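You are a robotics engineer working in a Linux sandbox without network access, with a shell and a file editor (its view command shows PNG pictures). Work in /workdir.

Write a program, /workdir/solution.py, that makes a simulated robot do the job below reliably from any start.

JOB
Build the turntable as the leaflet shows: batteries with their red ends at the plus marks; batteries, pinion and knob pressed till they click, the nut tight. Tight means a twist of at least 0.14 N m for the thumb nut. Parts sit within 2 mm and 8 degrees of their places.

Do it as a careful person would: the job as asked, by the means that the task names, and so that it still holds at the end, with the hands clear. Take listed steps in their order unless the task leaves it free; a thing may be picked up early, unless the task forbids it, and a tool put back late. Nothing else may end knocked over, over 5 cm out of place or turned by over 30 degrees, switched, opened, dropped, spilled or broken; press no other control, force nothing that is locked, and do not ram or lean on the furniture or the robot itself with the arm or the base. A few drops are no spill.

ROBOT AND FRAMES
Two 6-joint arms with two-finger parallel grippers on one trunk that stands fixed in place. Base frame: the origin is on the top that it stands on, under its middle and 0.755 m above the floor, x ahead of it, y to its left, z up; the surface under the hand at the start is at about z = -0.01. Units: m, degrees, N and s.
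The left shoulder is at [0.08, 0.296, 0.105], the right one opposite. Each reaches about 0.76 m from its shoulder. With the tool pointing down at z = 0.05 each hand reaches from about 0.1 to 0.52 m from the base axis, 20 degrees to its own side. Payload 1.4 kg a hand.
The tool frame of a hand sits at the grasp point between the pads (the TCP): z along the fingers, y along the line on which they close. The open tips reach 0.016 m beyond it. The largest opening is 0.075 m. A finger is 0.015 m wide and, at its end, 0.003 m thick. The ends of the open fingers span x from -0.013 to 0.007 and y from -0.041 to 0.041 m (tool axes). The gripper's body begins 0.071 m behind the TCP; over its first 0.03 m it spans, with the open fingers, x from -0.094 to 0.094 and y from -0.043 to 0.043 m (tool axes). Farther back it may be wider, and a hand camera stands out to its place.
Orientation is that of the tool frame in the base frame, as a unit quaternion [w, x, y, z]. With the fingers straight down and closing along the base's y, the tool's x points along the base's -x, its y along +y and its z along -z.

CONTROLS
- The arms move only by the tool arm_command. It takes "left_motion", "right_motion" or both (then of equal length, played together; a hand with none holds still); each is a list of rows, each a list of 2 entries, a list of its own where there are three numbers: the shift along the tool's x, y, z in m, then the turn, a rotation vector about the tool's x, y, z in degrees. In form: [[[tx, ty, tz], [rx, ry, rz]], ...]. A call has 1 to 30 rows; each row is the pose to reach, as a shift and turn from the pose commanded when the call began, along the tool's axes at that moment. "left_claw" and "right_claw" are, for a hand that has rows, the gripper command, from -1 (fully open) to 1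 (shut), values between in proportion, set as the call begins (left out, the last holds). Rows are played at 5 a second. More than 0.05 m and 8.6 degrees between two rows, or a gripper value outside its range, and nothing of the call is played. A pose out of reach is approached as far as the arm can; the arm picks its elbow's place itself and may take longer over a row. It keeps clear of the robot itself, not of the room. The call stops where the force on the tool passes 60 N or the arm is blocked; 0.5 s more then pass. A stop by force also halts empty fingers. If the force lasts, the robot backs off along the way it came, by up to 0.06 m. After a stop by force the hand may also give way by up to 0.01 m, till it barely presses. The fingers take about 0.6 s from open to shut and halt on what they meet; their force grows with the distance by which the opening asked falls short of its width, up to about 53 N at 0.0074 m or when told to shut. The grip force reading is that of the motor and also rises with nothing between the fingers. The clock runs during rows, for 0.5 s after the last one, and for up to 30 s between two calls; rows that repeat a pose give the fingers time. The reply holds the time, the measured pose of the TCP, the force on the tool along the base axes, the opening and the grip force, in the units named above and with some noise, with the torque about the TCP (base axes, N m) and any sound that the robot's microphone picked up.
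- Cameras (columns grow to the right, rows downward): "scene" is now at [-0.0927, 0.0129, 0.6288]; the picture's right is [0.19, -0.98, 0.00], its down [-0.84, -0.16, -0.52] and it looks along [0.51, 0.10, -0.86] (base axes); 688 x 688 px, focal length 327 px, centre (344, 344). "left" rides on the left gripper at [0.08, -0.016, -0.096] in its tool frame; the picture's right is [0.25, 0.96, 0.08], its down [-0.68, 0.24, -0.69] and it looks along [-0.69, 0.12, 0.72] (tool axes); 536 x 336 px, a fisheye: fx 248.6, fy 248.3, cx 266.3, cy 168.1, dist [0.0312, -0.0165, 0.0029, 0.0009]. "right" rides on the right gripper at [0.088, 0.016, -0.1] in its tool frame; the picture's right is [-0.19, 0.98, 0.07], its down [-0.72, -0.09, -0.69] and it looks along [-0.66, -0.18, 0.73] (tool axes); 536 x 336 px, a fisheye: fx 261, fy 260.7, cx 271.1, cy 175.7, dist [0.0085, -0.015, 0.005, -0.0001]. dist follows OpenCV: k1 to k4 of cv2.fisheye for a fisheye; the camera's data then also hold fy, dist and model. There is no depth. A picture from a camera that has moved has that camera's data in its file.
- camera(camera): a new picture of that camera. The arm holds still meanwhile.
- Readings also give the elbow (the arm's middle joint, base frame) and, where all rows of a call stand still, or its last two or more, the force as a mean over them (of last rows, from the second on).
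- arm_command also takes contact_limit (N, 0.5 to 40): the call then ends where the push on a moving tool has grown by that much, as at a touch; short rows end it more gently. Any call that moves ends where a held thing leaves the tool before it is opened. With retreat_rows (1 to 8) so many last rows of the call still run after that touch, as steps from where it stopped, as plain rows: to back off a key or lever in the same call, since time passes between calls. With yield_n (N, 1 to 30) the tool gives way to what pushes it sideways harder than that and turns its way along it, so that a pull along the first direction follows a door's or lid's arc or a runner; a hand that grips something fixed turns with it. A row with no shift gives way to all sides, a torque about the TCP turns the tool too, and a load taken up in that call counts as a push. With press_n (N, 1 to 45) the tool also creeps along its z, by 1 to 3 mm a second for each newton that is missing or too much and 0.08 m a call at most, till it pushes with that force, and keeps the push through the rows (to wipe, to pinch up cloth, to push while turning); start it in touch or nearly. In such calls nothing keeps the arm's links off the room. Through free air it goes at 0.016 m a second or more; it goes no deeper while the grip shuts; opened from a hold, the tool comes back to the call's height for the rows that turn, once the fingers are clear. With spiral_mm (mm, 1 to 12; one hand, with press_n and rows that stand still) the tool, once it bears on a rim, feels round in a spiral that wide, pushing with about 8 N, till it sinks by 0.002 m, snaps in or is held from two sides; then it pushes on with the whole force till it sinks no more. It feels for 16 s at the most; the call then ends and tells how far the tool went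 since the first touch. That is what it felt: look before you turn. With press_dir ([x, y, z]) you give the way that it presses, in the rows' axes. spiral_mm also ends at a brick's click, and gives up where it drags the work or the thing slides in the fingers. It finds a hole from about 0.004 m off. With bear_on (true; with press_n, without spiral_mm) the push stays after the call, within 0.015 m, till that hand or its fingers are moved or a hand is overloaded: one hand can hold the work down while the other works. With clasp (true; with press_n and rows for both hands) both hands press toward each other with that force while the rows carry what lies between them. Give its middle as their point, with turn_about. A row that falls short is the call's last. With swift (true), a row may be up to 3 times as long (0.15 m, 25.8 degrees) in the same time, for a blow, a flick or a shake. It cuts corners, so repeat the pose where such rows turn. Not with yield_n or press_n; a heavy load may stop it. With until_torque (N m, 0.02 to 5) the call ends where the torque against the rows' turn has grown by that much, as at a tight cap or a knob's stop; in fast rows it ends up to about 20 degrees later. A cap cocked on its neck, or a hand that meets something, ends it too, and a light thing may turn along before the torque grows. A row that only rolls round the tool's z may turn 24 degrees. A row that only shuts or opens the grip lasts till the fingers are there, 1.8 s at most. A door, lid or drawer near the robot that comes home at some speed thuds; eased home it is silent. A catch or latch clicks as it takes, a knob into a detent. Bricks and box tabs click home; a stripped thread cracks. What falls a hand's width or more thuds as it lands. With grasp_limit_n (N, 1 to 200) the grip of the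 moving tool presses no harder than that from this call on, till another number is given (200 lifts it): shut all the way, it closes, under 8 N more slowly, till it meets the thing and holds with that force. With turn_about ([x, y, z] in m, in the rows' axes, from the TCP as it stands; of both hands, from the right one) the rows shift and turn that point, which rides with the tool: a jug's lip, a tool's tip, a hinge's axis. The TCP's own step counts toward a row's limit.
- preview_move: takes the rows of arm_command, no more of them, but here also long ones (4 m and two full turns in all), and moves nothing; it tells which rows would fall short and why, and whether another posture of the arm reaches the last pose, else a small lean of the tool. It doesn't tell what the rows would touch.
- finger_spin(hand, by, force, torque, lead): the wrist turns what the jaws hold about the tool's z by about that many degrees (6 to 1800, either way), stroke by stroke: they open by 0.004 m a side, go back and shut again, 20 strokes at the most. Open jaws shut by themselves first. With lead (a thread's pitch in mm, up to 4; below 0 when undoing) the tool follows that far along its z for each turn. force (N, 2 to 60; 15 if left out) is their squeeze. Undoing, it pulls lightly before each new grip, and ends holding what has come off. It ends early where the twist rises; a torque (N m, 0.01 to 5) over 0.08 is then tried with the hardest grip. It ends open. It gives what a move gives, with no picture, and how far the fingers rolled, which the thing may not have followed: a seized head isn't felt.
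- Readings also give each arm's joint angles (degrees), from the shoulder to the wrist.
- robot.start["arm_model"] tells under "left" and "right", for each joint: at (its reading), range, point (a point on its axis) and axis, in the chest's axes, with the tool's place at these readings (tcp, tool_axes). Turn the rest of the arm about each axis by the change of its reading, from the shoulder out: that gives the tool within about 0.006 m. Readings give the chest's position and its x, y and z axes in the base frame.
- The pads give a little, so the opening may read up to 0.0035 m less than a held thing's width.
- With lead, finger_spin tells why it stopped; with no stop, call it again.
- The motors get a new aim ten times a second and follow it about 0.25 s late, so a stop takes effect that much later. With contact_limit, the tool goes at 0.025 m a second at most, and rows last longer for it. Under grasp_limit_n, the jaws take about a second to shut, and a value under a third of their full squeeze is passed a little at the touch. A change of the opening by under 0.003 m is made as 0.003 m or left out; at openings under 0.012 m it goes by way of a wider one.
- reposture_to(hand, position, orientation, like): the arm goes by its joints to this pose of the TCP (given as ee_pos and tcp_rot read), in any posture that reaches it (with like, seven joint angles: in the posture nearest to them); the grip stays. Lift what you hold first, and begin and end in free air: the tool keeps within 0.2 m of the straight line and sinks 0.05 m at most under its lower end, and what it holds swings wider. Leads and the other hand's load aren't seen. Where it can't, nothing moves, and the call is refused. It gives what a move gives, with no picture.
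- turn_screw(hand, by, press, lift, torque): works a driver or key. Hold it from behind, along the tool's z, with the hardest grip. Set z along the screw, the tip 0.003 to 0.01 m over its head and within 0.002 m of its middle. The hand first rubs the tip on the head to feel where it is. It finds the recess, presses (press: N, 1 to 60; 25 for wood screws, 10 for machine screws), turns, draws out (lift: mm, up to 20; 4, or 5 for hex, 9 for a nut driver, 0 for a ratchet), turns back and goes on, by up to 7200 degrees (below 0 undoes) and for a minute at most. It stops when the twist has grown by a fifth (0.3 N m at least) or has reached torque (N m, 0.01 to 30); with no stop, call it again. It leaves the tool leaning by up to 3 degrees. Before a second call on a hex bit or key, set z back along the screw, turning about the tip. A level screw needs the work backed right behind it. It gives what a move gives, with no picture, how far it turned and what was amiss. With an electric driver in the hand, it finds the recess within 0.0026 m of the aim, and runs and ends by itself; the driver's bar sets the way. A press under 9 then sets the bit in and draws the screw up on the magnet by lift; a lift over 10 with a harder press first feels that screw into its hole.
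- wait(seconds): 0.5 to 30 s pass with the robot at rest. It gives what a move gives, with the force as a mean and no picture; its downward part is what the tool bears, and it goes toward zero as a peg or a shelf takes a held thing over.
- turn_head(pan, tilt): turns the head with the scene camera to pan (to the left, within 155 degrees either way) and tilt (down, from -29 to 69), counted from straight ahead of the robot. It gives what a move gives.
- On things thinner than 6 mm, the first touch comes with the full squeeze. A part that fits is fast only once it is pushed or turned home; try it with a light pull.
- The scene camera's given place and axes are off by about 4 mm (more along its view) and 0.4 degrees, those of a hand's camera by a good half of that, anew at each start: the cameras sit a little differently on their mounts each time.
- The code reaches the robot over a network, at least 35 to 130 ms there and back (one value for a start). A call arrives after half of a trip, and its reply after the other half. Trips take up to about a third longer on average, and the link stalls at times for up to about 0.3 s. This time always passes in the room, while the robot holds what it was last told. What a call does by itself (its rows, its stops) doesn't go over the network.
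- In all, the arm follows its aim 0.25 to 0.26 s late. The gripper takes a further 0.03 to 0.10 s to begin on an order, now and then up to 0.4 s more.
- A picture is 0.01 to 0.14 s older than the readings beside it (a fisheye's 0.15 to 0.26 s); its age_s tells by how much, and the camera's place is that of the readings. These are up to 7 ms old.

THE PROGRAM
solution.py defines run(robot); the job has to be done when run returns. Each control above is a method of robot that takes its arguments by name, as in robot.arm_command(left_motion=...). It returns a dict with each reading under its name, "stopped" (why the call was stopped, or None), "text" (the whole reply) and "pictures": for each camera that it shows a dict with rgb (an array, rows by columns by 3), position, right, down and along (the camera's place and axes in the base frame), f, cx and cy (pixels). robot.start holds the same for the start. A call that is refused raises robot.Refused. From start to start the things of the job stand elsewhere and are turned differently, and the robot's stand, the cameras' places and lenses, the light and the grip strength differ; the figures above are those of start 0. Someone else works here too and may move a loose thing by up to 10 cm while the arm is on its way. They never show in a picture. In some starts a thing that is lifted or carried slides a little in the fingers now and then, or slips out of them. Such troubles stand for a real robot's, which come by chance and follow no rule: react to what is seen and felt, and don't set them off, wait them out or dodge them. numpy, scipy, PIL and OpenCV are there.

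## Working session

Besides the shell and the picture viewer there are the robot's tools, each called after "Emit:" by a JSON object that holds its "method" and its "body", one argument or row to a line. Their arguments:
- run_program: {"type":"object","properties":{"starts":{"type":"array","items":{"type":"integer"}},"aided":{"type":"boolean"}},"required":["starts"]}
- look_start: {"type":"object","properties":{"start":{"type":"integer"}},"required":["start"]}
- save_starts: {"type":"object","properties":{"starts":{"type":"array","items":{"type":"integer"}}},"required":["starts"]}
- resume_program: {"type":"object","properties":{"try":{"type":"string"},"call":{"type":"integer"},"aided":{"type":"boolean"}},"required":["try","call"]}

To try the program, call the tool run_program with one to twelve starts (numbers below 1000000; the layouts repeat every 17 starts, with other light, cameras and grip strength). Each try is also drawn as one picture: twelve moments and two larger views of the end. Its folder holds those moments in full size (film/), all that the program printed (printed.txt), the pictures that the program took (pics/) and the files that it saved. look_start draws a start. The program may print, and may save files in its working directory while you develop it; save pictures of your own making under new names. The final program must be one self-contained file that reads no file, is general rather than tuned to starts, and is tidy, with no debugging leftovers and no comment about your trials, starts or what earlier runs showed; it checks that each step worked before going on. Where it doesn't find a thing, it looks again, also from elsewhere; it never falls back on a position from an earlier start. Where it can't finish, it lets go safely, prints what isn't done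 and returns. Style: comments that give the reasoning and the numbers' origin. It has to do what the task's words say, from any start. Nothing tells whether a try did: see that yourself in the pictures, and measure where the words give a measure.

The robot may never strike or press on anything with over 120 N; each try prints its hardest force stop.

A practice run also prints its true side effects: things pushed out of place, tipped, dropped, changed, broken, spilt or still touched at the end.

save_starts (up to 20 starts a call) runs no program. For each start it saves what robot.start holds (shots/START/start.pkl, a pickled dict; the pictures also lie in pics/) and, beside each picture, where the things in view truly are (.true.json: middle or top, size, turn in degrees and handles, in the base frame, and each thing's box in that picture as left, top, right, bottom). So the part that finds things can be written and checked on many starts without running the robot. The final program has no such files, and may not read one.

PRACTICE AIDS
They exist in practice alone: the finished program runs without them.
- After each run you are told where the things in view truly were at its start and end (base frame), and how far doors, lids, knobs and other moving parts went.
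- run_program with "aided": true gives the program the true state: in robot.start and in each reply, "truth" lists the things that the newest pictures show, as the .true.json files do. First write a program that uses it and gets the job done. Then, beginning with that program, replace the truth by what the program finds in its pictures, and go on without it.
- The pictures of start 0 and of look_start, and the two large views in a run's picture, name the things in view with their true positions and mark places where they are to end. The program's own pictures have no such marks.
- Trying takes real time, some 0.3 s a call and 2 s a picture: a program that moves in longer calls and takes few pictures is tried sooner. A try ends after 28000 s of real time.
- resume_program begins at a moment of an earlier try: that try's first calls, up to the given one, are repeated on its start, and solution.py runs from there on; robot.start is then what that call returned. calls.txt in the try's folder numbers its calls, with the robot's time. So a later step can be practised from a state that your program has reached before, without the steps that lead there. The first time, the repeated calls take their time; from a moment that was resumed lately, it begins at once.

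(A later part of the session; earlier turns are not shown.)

```bash
cd /workdir && ls && ls src dev && wc -l src/* dev/*.py && cat src/00_head.py src/10_geom.py src/20_solids.py
```

```text
dev
pics
runs
shots
solution.py
src
start0
dev:
__pycache__
ba.py
calib.pkl
cam0.py
core0.py
exp.py
exp2.py
fitf.py
fith.py
fith2.py
fitp.py
geo.py
hook.py
housing.pkl
k0.py
kin.py
l
lay.py
li
lib.py
lp
mont.py
old_src
sfm.py
slices.py
src_v2
stiff.py
v1.py
v2.py

src:
00_head.py
10_geom.py
20_solids.py
25_models.py
30_picture.py
40_linkage.py
50_room.py
60_arm.py
70_calibrate.py
   15 src/00_head.py
   85 src/10_geom.py
  132 src/20_solids.py
   82 src/25_models.py
  161 src/30_picture.py
   87 src/40_linkage.py
  116 src/50_room.py
  143 src/60_arm.py
   82 src/70_calibrate.py
   29 dev/ba.py
   31 dev/cam0.py
   53 dev/core0.py
  186 dev/exp.py
   37 dev/exp2.py
   40 dev/fitf.py
   37 dev/fith.py
   30 dev/fith2.py
   47 dev/fitp.py
   32 dev/geo.py
   43 dev/hook.py
   19 dev/k0.py
   29 dev/kin.py
    8 dev/lay.py
   33 dev/lib.py
   11 dev/mont.py
   21 dev/sfm.py
   14 dev/slices.py
   13 dev/stiff.py
   15 dev/v1.py
   33 dev/v2.py
 1664 total
"""Builds the display turntable."""
import functools
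import itertools

import cv2
import numpy as np
from scipy.optimize import least_squares
from scipy.spatial import ConvexHull
from scipy.spatial.transform import Rotation

cv2.setNumThreads(1)

MM = 0.001
UP = np.array([0.0, 0.0, 1.0])


# ----------------------------------------------------------------------------
# Poses are 4 x 4 matrices; lengths are in m and angles in degrees.
# ----------------------------------------------------------------------------

def shift(x=0.0, y=0.0, z=0.0):
    pose = np.eye(4)
    pose[:3, 3] = x, y, z
    return pose


def turn(x=0.0, y=0.0, z=0.0):
    """The turn by the rotation vector (x, y, z)."""
    pose = np.eye(4)
    pose[:3, :3] = cv2.Rodrigues(np.radians([x, y, z], dtype=float))[0]
    return pose


def inverse(pose):
    out = np.eye(4)
    out[:3, :3] = pose[:3, :3].T
    out[:3, 3] = -pose[:3, 3] @ pose[:3, :3]
    return out


def apply(pose, points):
    return np.asarray(points) @ pose[:3, :3].T + pose[:3, 3]


def placed(pose, position):
    """The same orientation at another position."""
    out = pose.copy()
    out[:3, 3] = position
    return out


def about(point, rotation):
    """The rotation, made about a point instead of the origin."""
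    return placed(rotation, point - apply(rotation, point))


def nudged(pose, step):
    """The pose shifted by step[:3] (mm) and turned by step[3:], in its own axes."""
    return pose @ placed(turn(*step[3:]), np.asarray(step[:3]) * MM)


def difference(pose, other):
    """The step for nudged() that leads from pose to other."""
    step = inverse(pose) @ other
    return np.r_[step[:3, 3] / MM, Rotation.from_matrix(step[:3, :3]).as_rotvec(degrees=True)]


def length(vectors):
    return np.linalg.norm(vectors, axis=-1)


def unit(vectors):
    return vectors / np.maximum(length(vectors), 1e-12)[..., None]


def heading(vector):
    return np.degrees(np.arctan2(vector[1], vector[0]))


def angle_between(a, b):
    return np.degrees(np.arctan2(length(np.cross(a, b)), np.dot(a, b)))


def wrapped(angle, period=360.0):
    return (angle + period / 2) % period - period / 2


def swing(a, b):
    """The shortest turn that takes direction a to direction b."""
    axis = np.cross(a, b)
    if length(axis) < 1e-9:
        axis = np.cross(a, [0.6, 0.8, 0.0])
    return turn(*unit(axis) * angle_between(a, b))



def spread(xy, z, tilt, spin, pose=np.eye(4)):
    """The covariance of a step of this pose, from standard deviations along the outer axes."""
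    axes = np.kron(np.eye(2), pose[:3, :3])
    return axes.T @ np.diag(np.square([xy, xy, z, tilt, tilt, spin])) @ axes

# ----------------------------------------------------------------------------
# Solid models: tubes and convex blocks that can be ray-cast and outlined.
# ----------------------------------------------------------------------------

class Tube:
    """An upright cylinder, hollow if it has a bore. Sizes are given in mm."""

    def __init__(self, radius, bottom, top, colour, at=(0, 0), bore=0, lid=None, outlined=True):
        self.radius, self.bore = radius * MM, bore * MM
        self.bottom, self.top = bottom * MM, top * MM
        self.centre = np.array([at[0], at[1], 0]) * MM
        self.outlined = outlined
        # The light comes from above: walls are dimmer than tops, bores dimmer still.
        colour = np.array(colour, float)
        self.shades = np.array([0.8 * colour, colour if lid is None else lid, 0.55 * colour])

    def cast(self, eye, rays):
        """Distance to the first hit along each ray (inf for none) and the colour there."""
        eye = eye - self.centre
        a = np.maximum(rays[:, 0] ** 2 + rays[:, 1] ** 2, 1e-12)
        b = rays[:, :2] @ eye[:2]
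        c = eye[:2] @ eye[:2]
        hits = np.full((3, len(rays)), np.inf)
        for face, radius, root in ((0, self.radius, -1), (2, self.bore, 1)):
            if radius:
                square = b * b - a * (c - radius ** 2)
                t = (root * np.sqrt(np.maximum(square, 0)) - b) / a
                z = eye[2] + t * rays[:, 2]
                good = (square > 0) & (t > 0) & (z > self.bottom) & (z < self.top)
                hits[face, good] = t[good]
        if not self.bottom < eye[2] < self.top:
            t = (np.clip(eye[2], self.bottom, self.top) - eye[2]) / (rays[:, 2] + 1e-12)
            square = c + t * (2 * b + t * a)
            good = (t > 0) & (square < self.radius ** 2) & (square >= self.bore ** 2)
            hits[1, good] = t[good]
        return hits.min(0), self.shades[hits.argmin(0)]

    def outline(self, eye, spacing):
        """Points and tangents along the rims and the two silhouette lines."""
        points, tangents = [], []
        for radius in filter(None, (self.radius, self.bore)):
            ring = circle(6.3 * radius / spacing)
            for z in (self.bottom, self.top):
                points.append(self.centre + radius * ring + z * UP)
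                tangents.append(np.cross(UP, ring))
        toward = (eye - self.centre)[:2]
        if length(toward) > 1.05 * self.radius:
            heights = self.bottom + fractions(self.top - self.bottom, spacing) * (self.top - self.bottom)
            for side in (-1, 1):
                at = np.arctan2(toward[1], toward[0]) + side * np.arccos(self.radius / length(toward))
                foot = self.centre + self.radius * np.array([np.cos(at), np.sin(at), 0])
                points.append(foot + heights[:, None] * UP)
                tangents.append(np.tile(UP, (len(heights), 1)))
        return np.vstack(points), np.vstack(tangents)

    def skin(self, spacing):
        """Points all over the wall and the two ends."""
        rings = [(self.radius, z) for z in steps(self.bottom, self.top, spacing)]
        rings += [(r, z) for r in steps(self.bore, self.radius, spacing)[:-1] for z in (self.bottom, self.top)]
        return np.vstack([self.centre + r * circle(6.3 * r / spacing) + z * UP for r, z in rings])


class Block:
    """The convex hull of some corners, given in mm."""

    def __init__(self, corners, colour, outlined=True):
        self.corners = np.array(corners, float) * MM
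        self.outlined = outlined
        hull = ConvexHull(self.corners)
        self.planes = np.unique(hull.equations.round(7), axis=0)
        self.shades = np.outer(np.where(self.planes[:, 2] > 0.9, 1.0, 0.8), colour)
        # Creases of under 20 degrees make no edge in a picture.
        self.edges = {tuple(sorted(set(hull.simplices[i]) & set(hull.simplices[j])))
                      for i, others in enumerate(hull.neighbors) for j in others
                      if hull.equations[i, :3] @ hull.equations[j, :3] < 0.94}

    def cast(self, eye, rays):
        rate = rays @ self.planes[:, :3].T + 1e-12
        t = -(self.planes[:, :3] @ eye + self.planes[:, 3]) / rate
        entries = np.where(rate < 0, t, -np.inf)
        enter, leave = entries.max(1), np.where(rate > 0, t, np.inf).min(1)
        return np.where((enter < leave) & (enter > 0), enter, np.inf), self.shades[entries.argmax(1)]

    def outline(self, eye, spacing):
        points, tangents = [], []
        for i, j in sorted(self.edges):
            along = self.corners[j] - self.corners[i]
            points.append(self.corners[i] + fractions(length(along), spacing)[:, None] * along)
            tangents.append(np.tile(unit(along), (len(points[-1]), 1)))
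        return np.vstack(points), np.vstack(tangents)

    def distance(self, points):
        """How far points lie outside (below 0 inside); too small rather than too large."""
        return (points @ self.planes[:, :3].T + self.planes[:, 3]).max(-1)

    def skin(self, spacing):
        """Points all over the bounding box."""
        ticks = [steps(low, high, spacing) for low, high in zip(self.corners.min(0), self.corners.max(0))]
        points = np.array(list(itertools.product(*ticks)))
        return points[self.distance(points) > -1e-5]


def circle(count):
    around = np.linspace(0, 2 * np.pi, max(8, int(count)), endpoint=False)
    return np.c_[np.cos(around), np.sin(around), 0 * around]


def steps(low, high, spacing):
    return np.linspace(low, high, int(np.ceil((high - low) / spacing)) + 1)


def fractions(span, spacing):
    count = max(1, int(span / spacing))
    return (np.arange(count) + 0.5) / count


def box(xs, ys, zs, colour, outlined=True):
    return Block(list(itertools.product(xs, ys, zs)), colour, outlined)


def cast_rays(bodies, eye, rays):
    """Distance and colour (nan for none) of the first hit on a list of (solids, pose)."""
    depth, colours = np.full(len(rays), np.inf), np.full((len(rays), 3), np.nan)
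    for solids, pose in bodies:
        local_eye, local_rays = apply(inverse(pose), eye), rays @ pose[:3, :3]
        for solid in solids:
            distance, colour = solid.cast(local_eye, local_rays)
            nearer = distance < depth
            depth[nearer], colours[nearer] = distance[nearer], colour[nearer]
    return depth, colours
```

```bash
cd /workdir && cat src/25_models.py src/30_picture.py
```

```text
# ----------------------------------------------------------------------------
# The kit and the hand. Sizes (mm) and colours are measured from close-up pictures.
# ----------------------------------------------------------------------------

WHITE, STEEL, BLACK = (0.8, 0.8, 0.8), (0.6, 0.6, 0.6), (0.15, 0.15, 0.16)
RED, YELLOW, BLUE = (0.72, 0.17, 0.12), (0.75, 0.58, 0.08), (0.15, 0.3, 0.68)
GREEN, BRASS, DARK_BRASS = (0.12, 0.38, 0.2), (0.55, 0.36, 0.08), (0.38, 0.23, 0.06)

# The housing's frame lies on its underside, below the spindle; the knob is at -x, -y.
FLOOR = 7
BAYS = (-26, -52, -78)
SOCKETS = ((66, 62), (66, -62), (-66, -62), (-66, 62))
MOTOR_AT, BLUE_AT, YELLOW_AT, KNOB_AT = (32.42, 50.63), (45.92, 27.25), (36, 0), (-84, -89)


def housing_solids(plus_sides=()):
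    """The empty housing. plus_sides tells for each bay on which side in y its plus mark is."""
    solids = [box((-95, 95), (-100, 100), (0, FLOOR), WHITE, outlined=False),
              Tube(14.9, FLOOR, 15.5, BLACK, MOTOR_AT, bore=12.45),
              Tube(4.7, FLOOR, 29.3, BLUE, BLUE_AT), Tube(2, 29.3, 44, STEEL, BLUE_AT, outlined=False),
              Tube(4.7, FLOOR, 36, YELLOW, YELLOW_AT), Tube(2, 36, 51, STEEL, YELLOW_AT, outlined=False),
              Tube(6.65, FLOOR, 45.4, RED), Tube(3, 45.4, 86, STEEL, outlined=False),
              Tube(11.1, FLOOR, 42.7, WHITE, KNOB_AT), Tube(3, 42.7, 52, STEEL, KNOB_AT, outlined=False)]
    solids += [Tube(11, FLOOR, 22.2, WHITE, at, bore=8.65) for at in SOCKETS]
    for side in (-1, 1):
        solids += [box((97.1 * side, 100 * side), (-95, 95), (4, 40.5), WHITE),
                   box((-90, 90), (102.1 * side, 105 * side), (4, 40.5), WHITE)]
    for x, plus in itertools.zip_longest(BAYS, plus_sides):
        solids.append(box((x - 5, x + 5), (-26, 26), (FLOOR, 9.9), BLACK))
        for side in (-1, 1):
            solids.append(box((x - 8.6, x + 8.6), (26.1 * side, 29.3 * side), (FLOOR, 22.1),
                              RED if side == plus else BLACK))
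            solids += [box((x + 7.9 * jaw, x + 10.5 * jaw), (14.3 * side, 19.8 * side), (FLOOR, 17.8), BLACK)
                       for jaw in (-1, 1)]
    return solids


def finger_solids(width):
    """The fingers at this opening (mm) and their rail, in the tool frame."""
    solids = [box((-94, 7), (-48, 48), (-100, -60), BLACK, outlined=False)]
    for side in (-1, 1):
        tip, middle, root, back = (
            [(x, side * (width / 2 + y), z) for x in (x_min, 7.3) for y in (inner, outer)]
            for z, x_min, inner, outer in ((14.5, -5.1, -0.2, 2.5), (-12.1, -28.2, 0.6, 7.25),
                                           (-48, -60.5, 3, 22.1), (-60, -94, 0, 25)))
        solids += [Block(tip + middle, BLACK), Block(middle + root, BLACK),
                   Block(root + back, BLACK, outlined=False)]
    return solids


class Kind:
    """A kind of part. Its frame lies in its underside, with z along its axis.

    It is gripped where it is this wide, with the fingertips at most `depth` below its top.
    """

    def __init__(self, name, solids, width=0, top=0, depth=0, square=False):
        self.name, self.solids, self.square = name, solids, square
        self.width, self.top, self.depth = width, top, depth
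        self.skin = np.vstack([solid.skin(4 * MM) for solid in solids])
        self.radius, self.height = length(self.skin[:, :2]).max(), self.skin[:, 2].max()
        self.middle = UP * self.height / 2
        self.reach = length(self.skin - self.middle).max()


HOUSING = Kind("housing", housing_solids(), square=True)
BATTERY = Kind("battery", [Tube(6.9, 0, 34.2, GREEN), Tube(6.9, 34.2, 48.8, RED)], 14, 50, 25)
MOTOR = Kind("motor", [Tube(12, 0, 20.7, (0.45, 0.35, 0.25), lid=STEEL), Tube(3.9, 20.7, 22.3, BRASS),
                       Tube(1, 22.3, 32, STEEL, outlined=False)], 24, 20.7, 9.5)
PINION = Kind("pinion", [Tube(7.5, 0, 11.6, DARK_BRASS, bore=1.5, lid=BRASS)], 13, 12, 9)
BLUE_GEAR = Kind("blue gear", [Tube(20.4, 0, 4, BLUE), Tube(8, 4, 14, BLUE, bore=2)], 16, 14, 8)
YELLOW_GEAR = Kind("yellow gear", [Tube(21.8, 0, 4, YELLOW), Tube(8, 4, 14, YELLOW, bore=2)], 16, 14, 8)
RED_GEAR = Kind("red gear", [Tube(28.9, 0, 3.5, RED), Tube(11, 3.5, 8, RED), box((-7, 7), (-7, 7), (8, 17.5), RED),
                             Tube(3, 17.5, 17.55, (0.15, 0.03, 0.03))], 14, 17.5, 7.5, square=True)
POST = Kind("ball post", [Tube(7.85, 0, 39.7, BLACK), Tube(4.25, 39.7, 44, STEEL)], 16, 39.7, 16)
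PLATTER = Kind("platter", [Tube(97.6, 0, 4.8, BLACK), Tube(16.1, 4.8, 22, BLACK, lid=STEEL),
                           box((-7.25, 7.25), (-7.25, 7.25), (22, 22.05), (0.25, 0.25, 0.25))],
               32, 22, 14, square=True)
KNOB = Kind("speed knob", [Tube(10.35, 2, 15.1, BLACK)], 20, 16, 11)
NUT = Kind("thumb nut", [Tube(14.4, 1.8, 15, DARK_BRASS, lid=BRASS)], 28, 15, 10)

# ----------------------------------------------------------------------------
# Pictures, and fitting a solid model to the edges in them.
# ----------------------------------------------------------------------------

class Picture:
    """A hand camera's picture with its lens and the camera's pose."""

    def __init__(self, data, pose, gains=(1.0, 1.0, 1.0)):
        self.pose, self.eye = pose, pose[:3, 3]
        self.rgb = (data["rgb"] * (np.asarray(gains) / 255)).astype(np.float32)
        self.smooth = cv2.GaussianBlur(self.rgb, (0, 0), 0.7)
        self.focal = np.array([data["f"], data["fy"]])
        self.centre = np.array([data["cx"], data["cy"]])
        self.dist = np.r_[np.asarray(data["dist"])[::-1], 1.0]
        self.size = np.array(self.rgb.shape[1::-1])

    def pixels(self, points):
        points = (points - self.eye) @ self.pose[:3, :3]
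        off_axis = np.maximum(np.hypot(points[..., 0], points[..., 1]), 1e-12)
        angle = np.arctan2(off_axis, points[..., 2])
        scale = angle * np.polyval(self.dist, angle * angle) / off_axis
        return points[..., :2] * scale[..., None] * self.focal + self.centre

    def rays(self, pixels):
        flat = (pixels - self.centre) / self.focal
        angle = radius = np.maximum(length(flat), 1e-12)
        for _ in range(5):
            angle = radius / np.polyval(self.dist, angle * angle)
        rays = np.concatenate([flat * (np.sin(angle) / radius)[..., None], np.cos(angle)[..., None]], -1)
        return rays @ self.pose[:3, :3].T

    def shows(self, pixels, margin=4):
        """Whether pixels lie in the frame and in the lens's image circle (radius 275 px)."""
        return (((pixels > margin) & (pixels < self.size - 1 - margin)).all(-1)
                & (length(pixels - self.centre) < 265 - margin))

    def sample(self, pixels, image=None):
        """The image at a two-dimensional array of pixels."""
        return cv2.remap(self.smooth if image is None else image, pixels.astype(np.float32), None,
                         cv2.INTER_CUBIC, borderMode=cv2.BORDER_REPLICATE)


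class Outline:
    """The visible edges of a body in a picture, with the colours expected on either side."""

    def __init__(self, picture, solids, pose, others=(), step_px=3.0):
        self.picture = picture
        eye = apply(inverse(pose), picture.eye)
        spacing = step_px * length(eye) / picture.focal[0]
        parts = [(*solid.outline(eye, spacing), i) for i, solid in enumerate(solids) if solid.outlined]
        points, tangents = (np.vstack([part[k] for part in parts]) for k in (0, 1))
        owners = np.concatenate([np.full(len(part[0]), part[2]) for part in parts])
        pixels = picture.pixels(apply(pose, points))
        along = picture.pixels(apply(pose, points + 0.1 * MM * tangents)) - pixels
        normals = unit(along)[:, ::-1] * [1, -1]
        keep = picture.shows(pixels)
        points, pixels, normals, owners = points[keep], pixels[keep], normals[keep], owners[keep]

        # Rays just beside the edge tell whether it is hidden. Rays 2.2 px off tell
        # whether another edge lies so near that the blur would merge the two.
        offsets = np.array([-2.2, -0.2, 0.2, 2.2])
        rays = picture.rays(pixels + offsets[:, None, None] * normals)
        depth, colours = cast_rays([(solids, pose), *others], picture.eye, rays.reshape(-1, 3))
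        depth, colours = depth.reshape(4, -1), colours.reshape(4, -1, 3)
        behind = np.minimum(depth[1], depth[2]) - length(apply(pose, points) - picture.eye)
        known = np.nan_to_num(colours, nan=5.0)
        changes = np.diff(known, axis=0)
        sizes = np.minimum(length(changes), 0.7)
        alike = (changes * changes[1]).sum(-1) > 0
        clutter = (sizes * np.where(alike, 2.0, 0.7))[[0, 2]].max(0)
        keep = (behind > -3 * MM) & (sizes[1] > 0.15) & (clutter < sizes[1])
        self.points, self.pixels, self.normals = points[keep], pixels[keep], normals[keep]
        self.owners = owners[keep]
        self.before, self.after = colours[1, keep], colours[2, keep]

    def strengths(self, reach):
        """How strongly the colour changes as expected, every half pixel along each normal."""
        offsets = np.arange(-reach - 2, reach + 2.25, 0.5)
        strip = self.picture.sample(self.pixels[:, None] + offsets[:, None] * self.normals[:, None])
        # Where the model doesn't know the background, the picture supplies it.
        before = np.where(np.isnan(self.before[:, None]), strip[:, :-8], self.before[:, None])
        after = np.where(np.isnan(self.after[:, None]), strip[:, 8:], self.after[:, None])
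        slope = strip[:, 5:-3] - strip[:, 3:-5]
        agreement = (unit(slope) * unit(after - before)).sum(-1)
        return offsets[4:-4], length(slope) * np.clip(0.5 + agreement, 0, 1)

    def matches(self, reach):
        """The three strongest edges across each point: their offsets in px and strengths."""
        offsets, strength = self.strengths(reach)
        left, middle, right = strength[:, :-2], strength[:, 1:-1], strength[:, 2:]
        peaks = np.where((middle > left) & (middle >= right), middle, 0)
        fine = offsets[1:-1] + 0.25 * (right - left) / np.maximum(2 * middle - left - right, 1e-6)
        best = np.argsort(-peaks, axis=1)[:, :3]
        return np.take_along_axis(fine, best, 1), np.take_along_axis(peaks, best, 1)

    def best_slide(self, reach, blur):
        """The shift, within reach px, that lays the outline on the strongest edges."""
        padded = cv2.copyMakeBorder(cv2.GaussianBlur(self.picture.rgb, (0, 0), blur),
                                    *[reach] * 4, cv2.BORDER_REPLICATE)
        down, right = np.gradient(padded * blur, axis=(0, 1))
        score = np.zeros((2 * reach + 1, 2 * reach + 1))
        for (u, v), normal, change in zip(self.pixels.round().astype(int), self.normals,
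                                          self.after - self.before):
            window = np.s_[v:v + 2 * reach + 1, u:u + 2 * reach + 1]
            slope = normal[0] * right[window] + normal[1] * down[window]
            score += np.tanh((length(slope) if np.isnan(change[0]) else slope @ change) / 0.08)
        return np.array(np.unravel_index(score.argmax(), score.shape))[::-1] - reach

    def moves(self, pose):
        """How far each point lies along its normal when the body has this pose (px)."""
        return ((self.picture.pixels(apply(pose, self.points)) - self.pixels) * self.normals).sum(1)

    def jacobian(self, pose):
        here = self.moves(pose)
        return np.array([(self.moves(nudged(pose, 0.01 * axis)) - here) / 0.01 for axis in np.eye(6)]).T


class Fit:
    """A body's pose, fitted to the edges of one picture.

    doubt is the covariance of a pose (mm and degrees, as in nudged). support is
    the share of the outline's points that lie on an edge, and count their number.
    """

    def __init__(self, picture, solids, guess, doubt, others=(), reaches=(8, 4, 2.5), start=None):
        self.pose = guess if start is None else start
        self.support, self.count, self.doubt = 0.0, 0, doubt
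        prior = np.linalg.inv(doubt)
        for reach in reaches:
            outline = Outline(picture, solids, self.pose, others)
            if len(outline.points) < 8:
                self.support = 0.0
                return
            found, strength = outline.matches(reach)
            # Slopes under 0.015 a pixel are grain; from 0.06 on an edge counts in full.
            trust = np.clip((strength - 0.015) / 0.045, 0, 1) * strength / (strength[:, :1] + 1e-6)
            jacobian = outline.jacobian(self.pose)
            rows = np.arange(len(found))
            for scale in np.geomspace(reach / 2, max(0.5, reach / 6), 5):
                errors = found - outline.moves(self.pose)[:, None]
                likely = trust / (1 + (errors / scale) ** 2) ** 2
                error, weight = errors[rows, likely.argmax(1)], likely.max(1)
                # Neighbouring points err together, so each counts as if 2 * scale px off.
                weighted = jacobian.T * weight / (2 * scale) ** 2
                self.doubt = np.linalg.inv(weighted @ jacobian + prior)
                pull = weighted @ error + prior @ difference(self.pose, guess)
                self.pose = nudged(self.pose, self.doubt @ pull)
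            on_edge = (abs(found - outline.moves(self.pose)[:, None]) < 1.0) & (trust > 0.15)
            self.count, self.support = len(found), on_edge.any(1).mean()


def slid(picture, solids, pose, others, reach, blur=1.5):
    """A coarse fit: the pose swung about the camera till the outline meets edges."""
    outline = Outline(picture, solids, pose, others, step_px=4.0)
    if len(outline.points) < 8:
        return pose
    middle = np.median(outline.pixels, axis=0)
    before, after = picture.rays(middle), picture.rays(middle + outline.best_slide(reach, blur))
    return about(picture.eye, swing(before, after)) @ pose
```

```bash
cd /workdir && cat src/40_linkage.py src/50_room.py
```

```text
# ----------------------------------------------------------------------------
# The arm's links, and the errors between its readings and where it truly is.
# ----------------------------------------------------------------------------

DOWN = turn(y=180)  # fingers straight down, closing along the base's y

# Link sizes as robot.start["arm_model"] gives them. The TCP lies 44 mm off the last axis.
UPPER_ARM = np.array([0, 0, 0.264])
FOREARM = np.array([0.245, 0, 0.060])
WRIST = np.array([0, 0, -0.074])
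HAND = np.array([0.044, 0, 0.1662])
SHOULDER = np.array([0.02, 0, 0])
STIFFNESS = np.array([80, 80, 80, 10, 10, 10])  # N m per radian, measured by pressing on the table


class Linkage:
    """Kinematics of one arm. Joint angles are counted alike for both arms: the first,
    fifth and sixth from straight ahead, the others as the robot reads them."""

    # What may be wrong: six joint zeros (degrees), the sag of four joints (degrees per
    # N m) and the hand's seat (mm, degrees). The robot's data sheet puts most of the
    # error into the orientation, hence the wrist; the usual sag was measured by camera.
    USUAL = np.r_[np.zeros(6), 0.05, 0.1, 0.6, 0.5, np.zeros(6)]
    SPREAD = np.r_[0.7, 0.8, 0.8, 2, 2, 3, 0.05, 0.1, 0.3, 0.3, 0.7, 0.7, 1.5, 0.25, 0.25, 0.25]

    def __init__(self, side):
        self.base = np.array([0.06, 0.3 if side == "left" else -0.3, 0.105])
        self.errors = self.USUAL.copy()

    def frames(self, q):
        """Poses of the shoulder, the elbow, the wrist and the tool."""
        shoulder = shift(*self.base) @ turn(z=q[0]) @ shift(*SHOULDER)
        elbow = shoulder @ turn(y=q[1]) @ shift(*UPPER_ARM)
        wrist = elbow @ turn(y=q[2] - 90) @ shift(*FOREARM) @ turn(y=q[3] - 90)
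        tool = wrist @ shift(*WRIST) @ turn(x=q[4]) @ turn(z=q[5]) @ DOWN @ shift(*HAND)
        return shoulder, elbow, wrist, tool

    def joints(self, tool):
        """The joint angles for a tool pose; out of reach, the elbow comes out straight."""
        centre = apply(tool, -HAND) - self.base
        swivel = heading(centre)
        back = turn(z=-swivel)
        m = (back @ tool @ DOWN)[:3, :3]
        pitch, roll, spin = np.degrees([np.arctan2(m[0, 2], m[2, 2]), -np.arcsin(np.clip(m[1, 2], -1, 1)),
                                        np.arctan2(m[1, 0], m[1, 1])])
        wrist = apply(back, centre) - apply(turn(y=pitch), WRIST) - SHOULDER
        a, b = length(UPPER_ARM), length(FOREARM)
        bend = np.arccos(np.clip((wrist @ wrist - a * a - b * b) / (2 * a * b), -1, 1))
        lift = np.degrees(np.arctan2(wrist[0], wrist[2]) - np.arctan2(b * np.sin(bend), a + b * np.cos(bend)))
        elbow = np.degrees(bend + np.arctan2(FOREARM[2], FOREARM[0]))
        return np.array([swivel, lift, elbow, pitch - lift - elbow + 180, roll, spin])

    def slips(self, q, errors):
        """By how much the true joint angles exceed the readings q."""
        shoulder, elbow, wrist, tool = self.frames(q)
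        flat = inverse(shoulder)
        elbow_x, wrist_x = (flat @ elbow)[0, 3], (flat @ wrist)[0, 3]
        hand = apply(flat @ tool, [-0.04, 0, -0.11])
        # Torques of rough weights: 12 N at the elbow, 10 N each at the wrist and the hand.
        torques = np.array([12 * elbow_x + 10 * (wrist_x + hand[0]), 10 * (wrist_x + hand[0] - 2 * elbow_x),
                            10 * (hand[0] - wrist_x), -10 * hand[1]])
        return errors[:6] + np.r_[0, errors[6:10] * torques, 0]

    def true_pose(self, reading, errors=None):
        errors = self.errors if errors is None else errors
        q = self.joints(reading)
        return nudged(self.frames(q + self.slips(q, errors))[3], errors[10:])

    def read_joints(self, true_pose):
        """The joint readings at which the tool truly has this pose."""
        q = self.joints(true_pose @ inverse(nudged(np.eye(4), self.errors[10:])))
        return q - self.slips(q - self.slips(q, self.errors), self.errors)

    def reading(self, true_pose):
        return self.frames(self.read_joints(true_pose))[3]

    def slack(self, true_pose):
        """Degrees left to the nearest joint limit; the elbow is also kept from straightening."""
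        q = self.read_joints(true_pose)
        return min(q[1] + 60, q[2] - 27, 165 - q[2], 87 - abs(q[3]), 86 - abs(q[4]), 116 - abs(q[5]))

    def pushing(self, tool, point, force):
        """The pose to command so that a tool held at this pose pushes its point with this force."""
        q = self.joints(tool)
        levers = [apply(self.frames(q + 0.01 * axis)[3], point) - apply(tool, point) for axis in np.eye(6)]
        return self.frames(q + np.degrees(np.array(levers) / np.radians(0.01) @ force / STIFFNESS))[3]


# ----------------------------------------------------------------------------
# What is known of the room, and how much space a hand has in it.
# ----------------------------------------------------------------------------

CRAMPED = 8
ELBOW_RADIUS = 0.06
# The fifth joint's motor stands far out from the wrist, on the side away from the shoulder.
WRIST_MOTOR = Block([(x, 32 * y, 32 * z - 74) for x in (0, 100) for y, z, _ in circle(12)], BLACK)


class Trouble(Exception):
    """A step didn't work."""


class Part:
    """A part that has been seen."""

    def __init__(self, kind, pose):
        self.kind, self.pose = kind, pose
        self.seat = None  # its pose in the housing's frame, once it is built in

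    @property
    def middle(self):
        return apply(self.pose, self.kind.middle)


@functools.cache
def hand_shell(width):
    """The hand's blocks at this opening, each with the gap (m) that it should keep."""
    rail, *fingers = finger_solids(width)
    camera = Block([(x, y, z) for y in (-42, 42) for x, z in
                    ((97, -83), (113, -100), (85, -130), (-10, -130), (-10, -105))], BLACK)
    wrist = box((-80, -8), (-36, 36), (-230, -100), BLACK)
    # The farther from the fingertips, the less exactly the hand is steered.
    return [*zip(fingers, np.array([0, 1, 3] * 2) * MM), (rail, 4 * MM), (camera, 4 * MM), (wrist, 8 * MM)]


class Room:
    def __init__(self):
        self.housing = None
        self.parts = []  # the housing is one of them
        self.fixtures = np.zeros((0, 3))  # points on whatever else stands on the table
        self.walls = np.zeros((0, 4))  # planes behind which a wall may be
        self.level = 0.0  # of the board

    def place(self, part, pose):
        part.pose = pose
        for other in self.parts:
            if other.seat is not None:
                other.pose = self.housing.pose @ other.seat

    def loose(self, kind):
        return [part for part in self.parts if part.kind is kind and part.seat is None]

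    def beside(self, part, eye):
        """Solids and poses of the other parts that may hide this one or stand behind it."""
        def cone(thing):
            return np.degrees(np.arcsin(min(1, thing.kind.reach / length(thing.middle - eye))))

        return [(other.kind.solids, other.pose) for other in self.parts if other is not part
                and angle_between(part.middle - eye, other.middle - eye) < cone(part) + cone(other)]

    def points(self, without=None):
        return np.vstack([self.fixtures, *(apply(part.pose, part.kind.skin)
                                           for part in self.parts if part is not without)])


class Space:
    """Rates poses of one hand by how cramped they are, with things standing as they do now."""

    def __init__(self, arm, without=None):
        self.links, self.room = arm.links, arm.room
        self.points = self.room.points(without or arm.held)
        self.tall = self.points[self.points[:, 2] > 0.06]

    def gap(self, tool, width, enough=0.02):
        """The hand's least gap to things and the table, beyond what its blocks should keep."""
        shell = hand_shell(round(width))
        gaps = [apply(tool, block.corners)[:, 2].min() - self.room.level - keep for block, keep in shell if keep]
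        local = apply(inverse(tool), self.points)
        local = local[(local[:, 2] < 0.016 + enough) & (abs(local[:, 1]) < 0.065 + enough)
                      & (abs(local[:, 0]) < 0.115 + enough)]
        return min(gaps + [block.distance(local).min(initial=enough + keep) - keep for block, keep in shell])

    def load_gap(self, kind, pose):
        """The least gap between things and a carried part."""
        local = apply(inverse(pose), self.points) - kind.middle
        gaps = np.maximum(length(local[:, :2]) - kind.radius, abs(local[:, 2]) - kind.height / 2)
        return min(gaps.min(), self.wall_gap(apply(pose, kind.skin)))

    def wall_gap(self, points):
        return -(points @ self.room.walls[:, :3].T + self.room.walls[:, 3]).max(initial=-1)

    def cost(self, tool, width, enough=0.005):
        """0 for a roomy pose. From about CRAMPED on, the arm is likely to touch something."""
        slack = self.links.slack(tool)
        if slack < 0:
            return np.inf
        shoulder, elbow, wrist, _ = self.links.frames(self.links.joints(tool))
        blocks = [block for block, _ in hand_shell(round(width))]
        # The arm's foot, its upper arm and the camera's mast are up to 0.05 m in radius.
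        trunk = np.vstack([np.linspace(self.links.base * [1, 1, 0], self.links.base, 4),
                           np.linspace(shoulder[:3, 3], elbow[:3, 3], 9), np.linspace(0 * UP, 0.3 * UP, 9)])
        to_trunk = min(block.distance(apply(inverse(tool), trunk)).min() for block in blocks) - 0.05
        outermost = np.vstack([apply(tool, np.vstack([block.corners for block in blocks])),
                               apply(wrist, WRIST_MOTOR.corners), elbow[:3, 3] + ELBOW_RADIUS * circle(16)])
        to_room = WRIST_MOTOR.distance(apply(inverse(wrist), self.tall)).min(initial=self.wall_gap(outermost))
        cost = short(slack, 6) + 4 * short(to_trunk, 0.02) + 2 * CRAMPED * short(to_room, 0.012 + enough)
        return cost if cost > 4 * CRAMPED else cost + 4 * short(self.gap(tool, width, enough), enough)


def short(value, enough):
    """0 while the value is enough; 1 when it is down to nothing."""
    return max(0.0, 1 - value / enough) ** 2
```

```bash
cd /workdir && cat src/60_arm.py src/70_calibrate.py
```

```text
# ----------------------------------------------------------------------------
# One arm with its camera.
# ----------------------------------------------------------------------------

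OPEN = 75  # mm


def read_pose(reply, side):
    pose = shift(*reply[side + "_ee_pos"])
    pose[:3, :3] = Rotation.from_quat(np.roll(reply[side + "_tcp_rot"], -1)).as_matrix()
    return pose


def camera_pose(data):
    pose = shift(*data["position"])
    pose[:3, :3] = Rotation.from_matrix(np.c_[data["right"], data["down"], data["along"]]).as_matrix()
    return pose


class Arm:
    def __init__(self, robot, side, room):
        self.robot, self.side, self.room = robot, side, room
        self.links = Linkage(side)
        self.gains = np.ones(3)
        self.held = self.grip = None  # the part in the fingers, and its pose in the tool frame
        self.note(robot.start)
        self.data = robot.start["pictures"].get(side) or robot.camera(camera=side)["pictures"][side]
        self.given_mount = self.mount = inverse(self.reading) @ camera_pose(self.data)

    def note(self, reply):
        self.reply = reply
        self.reading = read_pose(reply, self.side)
        self.width = reply[self.side + "_gripper_width"] / MM
        self.force = np.array(reply[self.side + "_wrist_force"])
        if self.held:
            self.held.pose = self.pose @ self.grip
        return reply

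    @property
    def pose(self):
        """Where the tool truly is, as well as that is known."""
        return self.links.true_pose(self.reading)

    @property
    def hand(self):
        return finger_solids(self.width), self.pose

    def look(self):
        self.data = self.robot.camera(camera=self.side)["pictures"][self.side]
        self.reading = camera_pose(self.data) @ inverse(self.given_mount)
        return Picture(self.data, self.pose @ self.mount, self.gains)

    def play(self, poses, width=None, **options):
        """One arm_command. Its rows count from the last command, not from where the soft
        joints have come to rest, so rows taken from the reading also cancel the sag."""
        moves = [difference(self.reading, self.links.reading(pose)).round(2) for pose in poses]
        options[self.side + "_motion"] = [[(move[:3] * MM).tolist(), move[3:].tolist()] for move in moves]
        if width is not None:
            options[self.side + "_claw"] = float(np.clip(1 - 2 * width / OPEN, -1, 1))
        reply = self.note(self.robot.arm_command(**options))
        if reply["stopped"] or "out of reach" in reply["text"]:
            raise Trouble(reply["stopped"] or "a pose was out of reach")
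        return reply

    def follow(self, poses, **options):
        for first in range(0, len(poses), 30):
            self.play(poses[first:first + 30], **options)

    def slide(self, target, step=0.02, **options):
        """A straight move in rows of at most this length and 6 degrees."""
        start = self.pose
        move = difference(start, target)
        count = int(max(length(move[:3]) * MM / step, length(move[3:]) / 6)) + 1
        return self.follow([nudged(start, move * k / count) for k in range(1, count + 1)] + [target], **options)

    def settle(self, target, within=0.5, tries=8):
        """Repeats a move till friction leaves the tool this near (mm) to its target."""
        for _ in range(tries):
            error = difference(self.pose, target)
            if length(error * [1, 1, 0.6, 0.5, 0.5, 0.3]) < within:
                break
            self.slide(target)

    def steer(self, point, goal):
        """One small shift that brings a point of the tool frame to the goal."""
        self.play([shift(*(goal - apply(self.pose, point))) @ self.pose])
        return apply(self.pose, point) - goal

    def press(self, rest, point, force):
        """Builds up a push and takes it back again, to the pose rest. Returns the reply."""
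        shares = [*np.linspace(0, 1, 4 + int(length(force) / 6))[1:], 1, 1, 0.75, 0.5, 0.25, 0, 0]
        return self.play([self.links.pushing(rest, point, share * force) for share in shares])

    def open(self, width):
        return self.play([self.pose] * 2, width)

    def swing_through(self, stops):
        """Poses along straight lines in joint space, close enough to be rows."""
        poses = []
        for a, b in zip(stops, stops[1:]):
            qa, qb = self.links.joints(a), self.links.joints(b)
            fine = [self.links.frames(q)[3] for q in np.linspace(qa, qb, 5)]
            moves = np.array([difference(p, q) for p, q in zip(fine, fine[1:])])
            count = int(4 * max(length(moves[:, :3]).max() / 35, length(moves[:, 3:]).max() / 8)) + 1
            poses += [self.links.frames(q)[3] for q in np.linspace(qa, qb, count + 1)[1:]]
        return poses

    def travel(self, target):
        """A move through the air, on the lowest of a few routes that keeps clear of things."""
        start, space = self.pose, Space(self)

        def raised(pose, rise, inward):
            toward_foot = unit((self.links.base - pose[:3, 3]) * [1, 1, 0])
            return shift(*(inward * toward_foot + max(0, rise - pose[2, 3]) * UP)) @ pose

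        def cost(pose):
            total = space.cost(pose, self.width, enough=0.02)
            if self.held:
                total += 4 * short(space.load_gap(self.held.kind, pose @ self.grip), 0.02)
            return total

        best, route = np.inf, None
        for inward, rise in itertools.product((0, 0.05, -0.05, 0.1, -0.1, 0.16), (0, 0.08, 0.11, 0.135, 0.16)):
            detour = 6 * rise + 10 * abs(inward)
            stops = [raised(pose, rise, inward) for pose in (start, target)]
            if detour > best or min(map(self.links.slack, stops)) < min(0, self.links.slack(start)):
                continue
            poses = self.swing_through([start, *stops, target])
            halfway = [nudged(a, difference(a, b) / 2) for a, b in zip([start, *poses], poses)]
            worst = 0
            for pose in poses + halfway:
                if min(length(difference(pose, end)) for end in (start, target)) > 3:
                    worst = max(worst, cost(pose))
                if worst + detour >= best:
                    break
            else:
                best, route = worst + detour, poses
        log('route', round(best, 1), len(route or []))
        if best > 3 * CRAMPED:
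            raise Trouble("no free way for the hand")
        return self.follow(route + [target])


# ----------------------------------------------------------------------------
# Calibration: the fingers show how a camera sits on its hand, and a big part,
# seen from many sides, how the hand's true pose differs from its readings.
# ----------------------------------------------------------------------------

def calibrate_mount(arm):
    picture = arm.look()
    solids, tool = arm.hand
    # The camera's given place is good to 2.3 mm. Its turn can't be told from a shift here.
    fit = Fit(picture, solids, tool, spread(2.3, 2.3, 0.1, 0.1), start=slid(picture, solids, tool, (), 15))
    log('mount', arm.side, difference(tool, fit.pose), fit.support)
    arm.mount = inverse(fit.pose) @ picture.pose


def viewpoint(arm, point, height, yaw, pitch=0.0, roll=0.0, sight=27.0):
    """The tool pose, this high above a point, from which the camera sees it clear of the fingers.

    yaw counts from the direction in which the arm reaches out; pitch leans the fingers
    away from the camera; sight is the angle between the line of sight and the fingers.
    """
    tool = turn(z=heading(point - arm.links.base) + yaw) @ turn(y=-pitch) @ turn(x=roll) @ DOWN
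    eye = apply(tool, arm.mount[:3, 3] * [1, 0, 1])
    ray = apply(tool @ turn(y=-sight), UP)
    return placed(tool, point - eye + ray * (height + eye[2]) / ray[2])


def sight(arm, part, picture, doubt, slide=0):
    """Fits a part near its last pose, after sliding its outline by up to so many px."""
    solids, others = part.kind.solids, [arm.hand, *arm.room.beside(part, picture.eye)]
    start, reaches = part.pose, (6, 4, 2.5)
    if slide:
        start = slid(picture, solids, part.pose, others, slide)
    if slide > 20:
        reaches = (10, *reaches)
    fit = Fit(picture, solids, part.pose, doubt, others, reaches, start)
    log('sight', part.kind.name, (fit.pose - part.pose)[:3, 3] / MM, difference(part.pose, fit.pose)[3:], round(fit.support, 2), fit.count)
    return fit


def solve_links(arm, part, sightings):
    """Fits the arm's errors and the part's pose to sightings of (reading, pose in the tool frame, scale)."""
    links = arm.links
    level = placed(turn(z=heading(part.pose[:3, 0])), part.pose[:3, 3])

    def misfit(values):
        pose = nudged(level, values[-6:])
        errors = [scale @ difference(pose, links.true_pose(reading, values[:-6]) @ seen)
                  for reading, seen, scale in sightings]
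        return np.r_[np.ravel(errors), (values[:-6] - links.USUAL) / links.SPREAD,
                     values[-6:] / [40, 40, 20, 0.1, 0.1, 10]]

    result = least_squares(misfit, np.r_[links.errors, np.zeros(6)], loss="soft_l1", f_scale=2, max_nfev=12)
    log('links', result.x, result.fun[:-22].reshape(-1, 6).std(0))
    links.errors, part.pose = result.x[:-6], nudged(level, result.x[-6:])


def varied_views(arm, point, count):
    """Roomy tool poses that look at a point, with joint angles as different as can be."""
    space = Space(arm)
    views = [viewpoint(arm, point, *view) for view in itertools.product(
        (0.09, 0.13), range(-100, 101, 25), (-15, 0, 20, 35), (-20, 0, 20), (22, 34))]
    views = [view for view in views if space.cost(view, OPEN, enough=0.035) < 1]
    # The arm's big joints count double, as they move the hand farther.
    joints = np.array([arm.links.joints(view) for view in views]).reshape(-1, 6) * [2, 2, 2, 1, 1, 0.5]
    chosen = [length(joints - joints.mean(0)).argmin()] if views else []
    while len(chosen) < min(count, len(views)):
        chosen.append(length(joints[:, None] - joints[chosen]).min(1).argmax())
    return [views[i] for i in chosen[:1] + sorted(chosen[1:], key=lambda i: joints[i, 5])]


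def calibrate_links(arm, part, count):
    sightings = []
    for view in varied_views(arm, apply(part.pose, 0.02 * UP), count):
        arm.travel(view)
        fit = sight(arm, part, arm.look(), spread(30, 30, 6, 10), slide=40)
        if fit.support > 0.55 and fit.count > 40:
            # Backlash adds about 1 mm and 0.2 degrees to the doubt of the fit itself.
            scale = np.linalg.inv(np.linalg.cholesky(fit.doubt + spread(1, 1, 0.2, 0.2)))
            sightings.append((arm.reading, inverse(arm.pose) @ fit.pose, scale))
            solve_links(arm, part, sightings)
```

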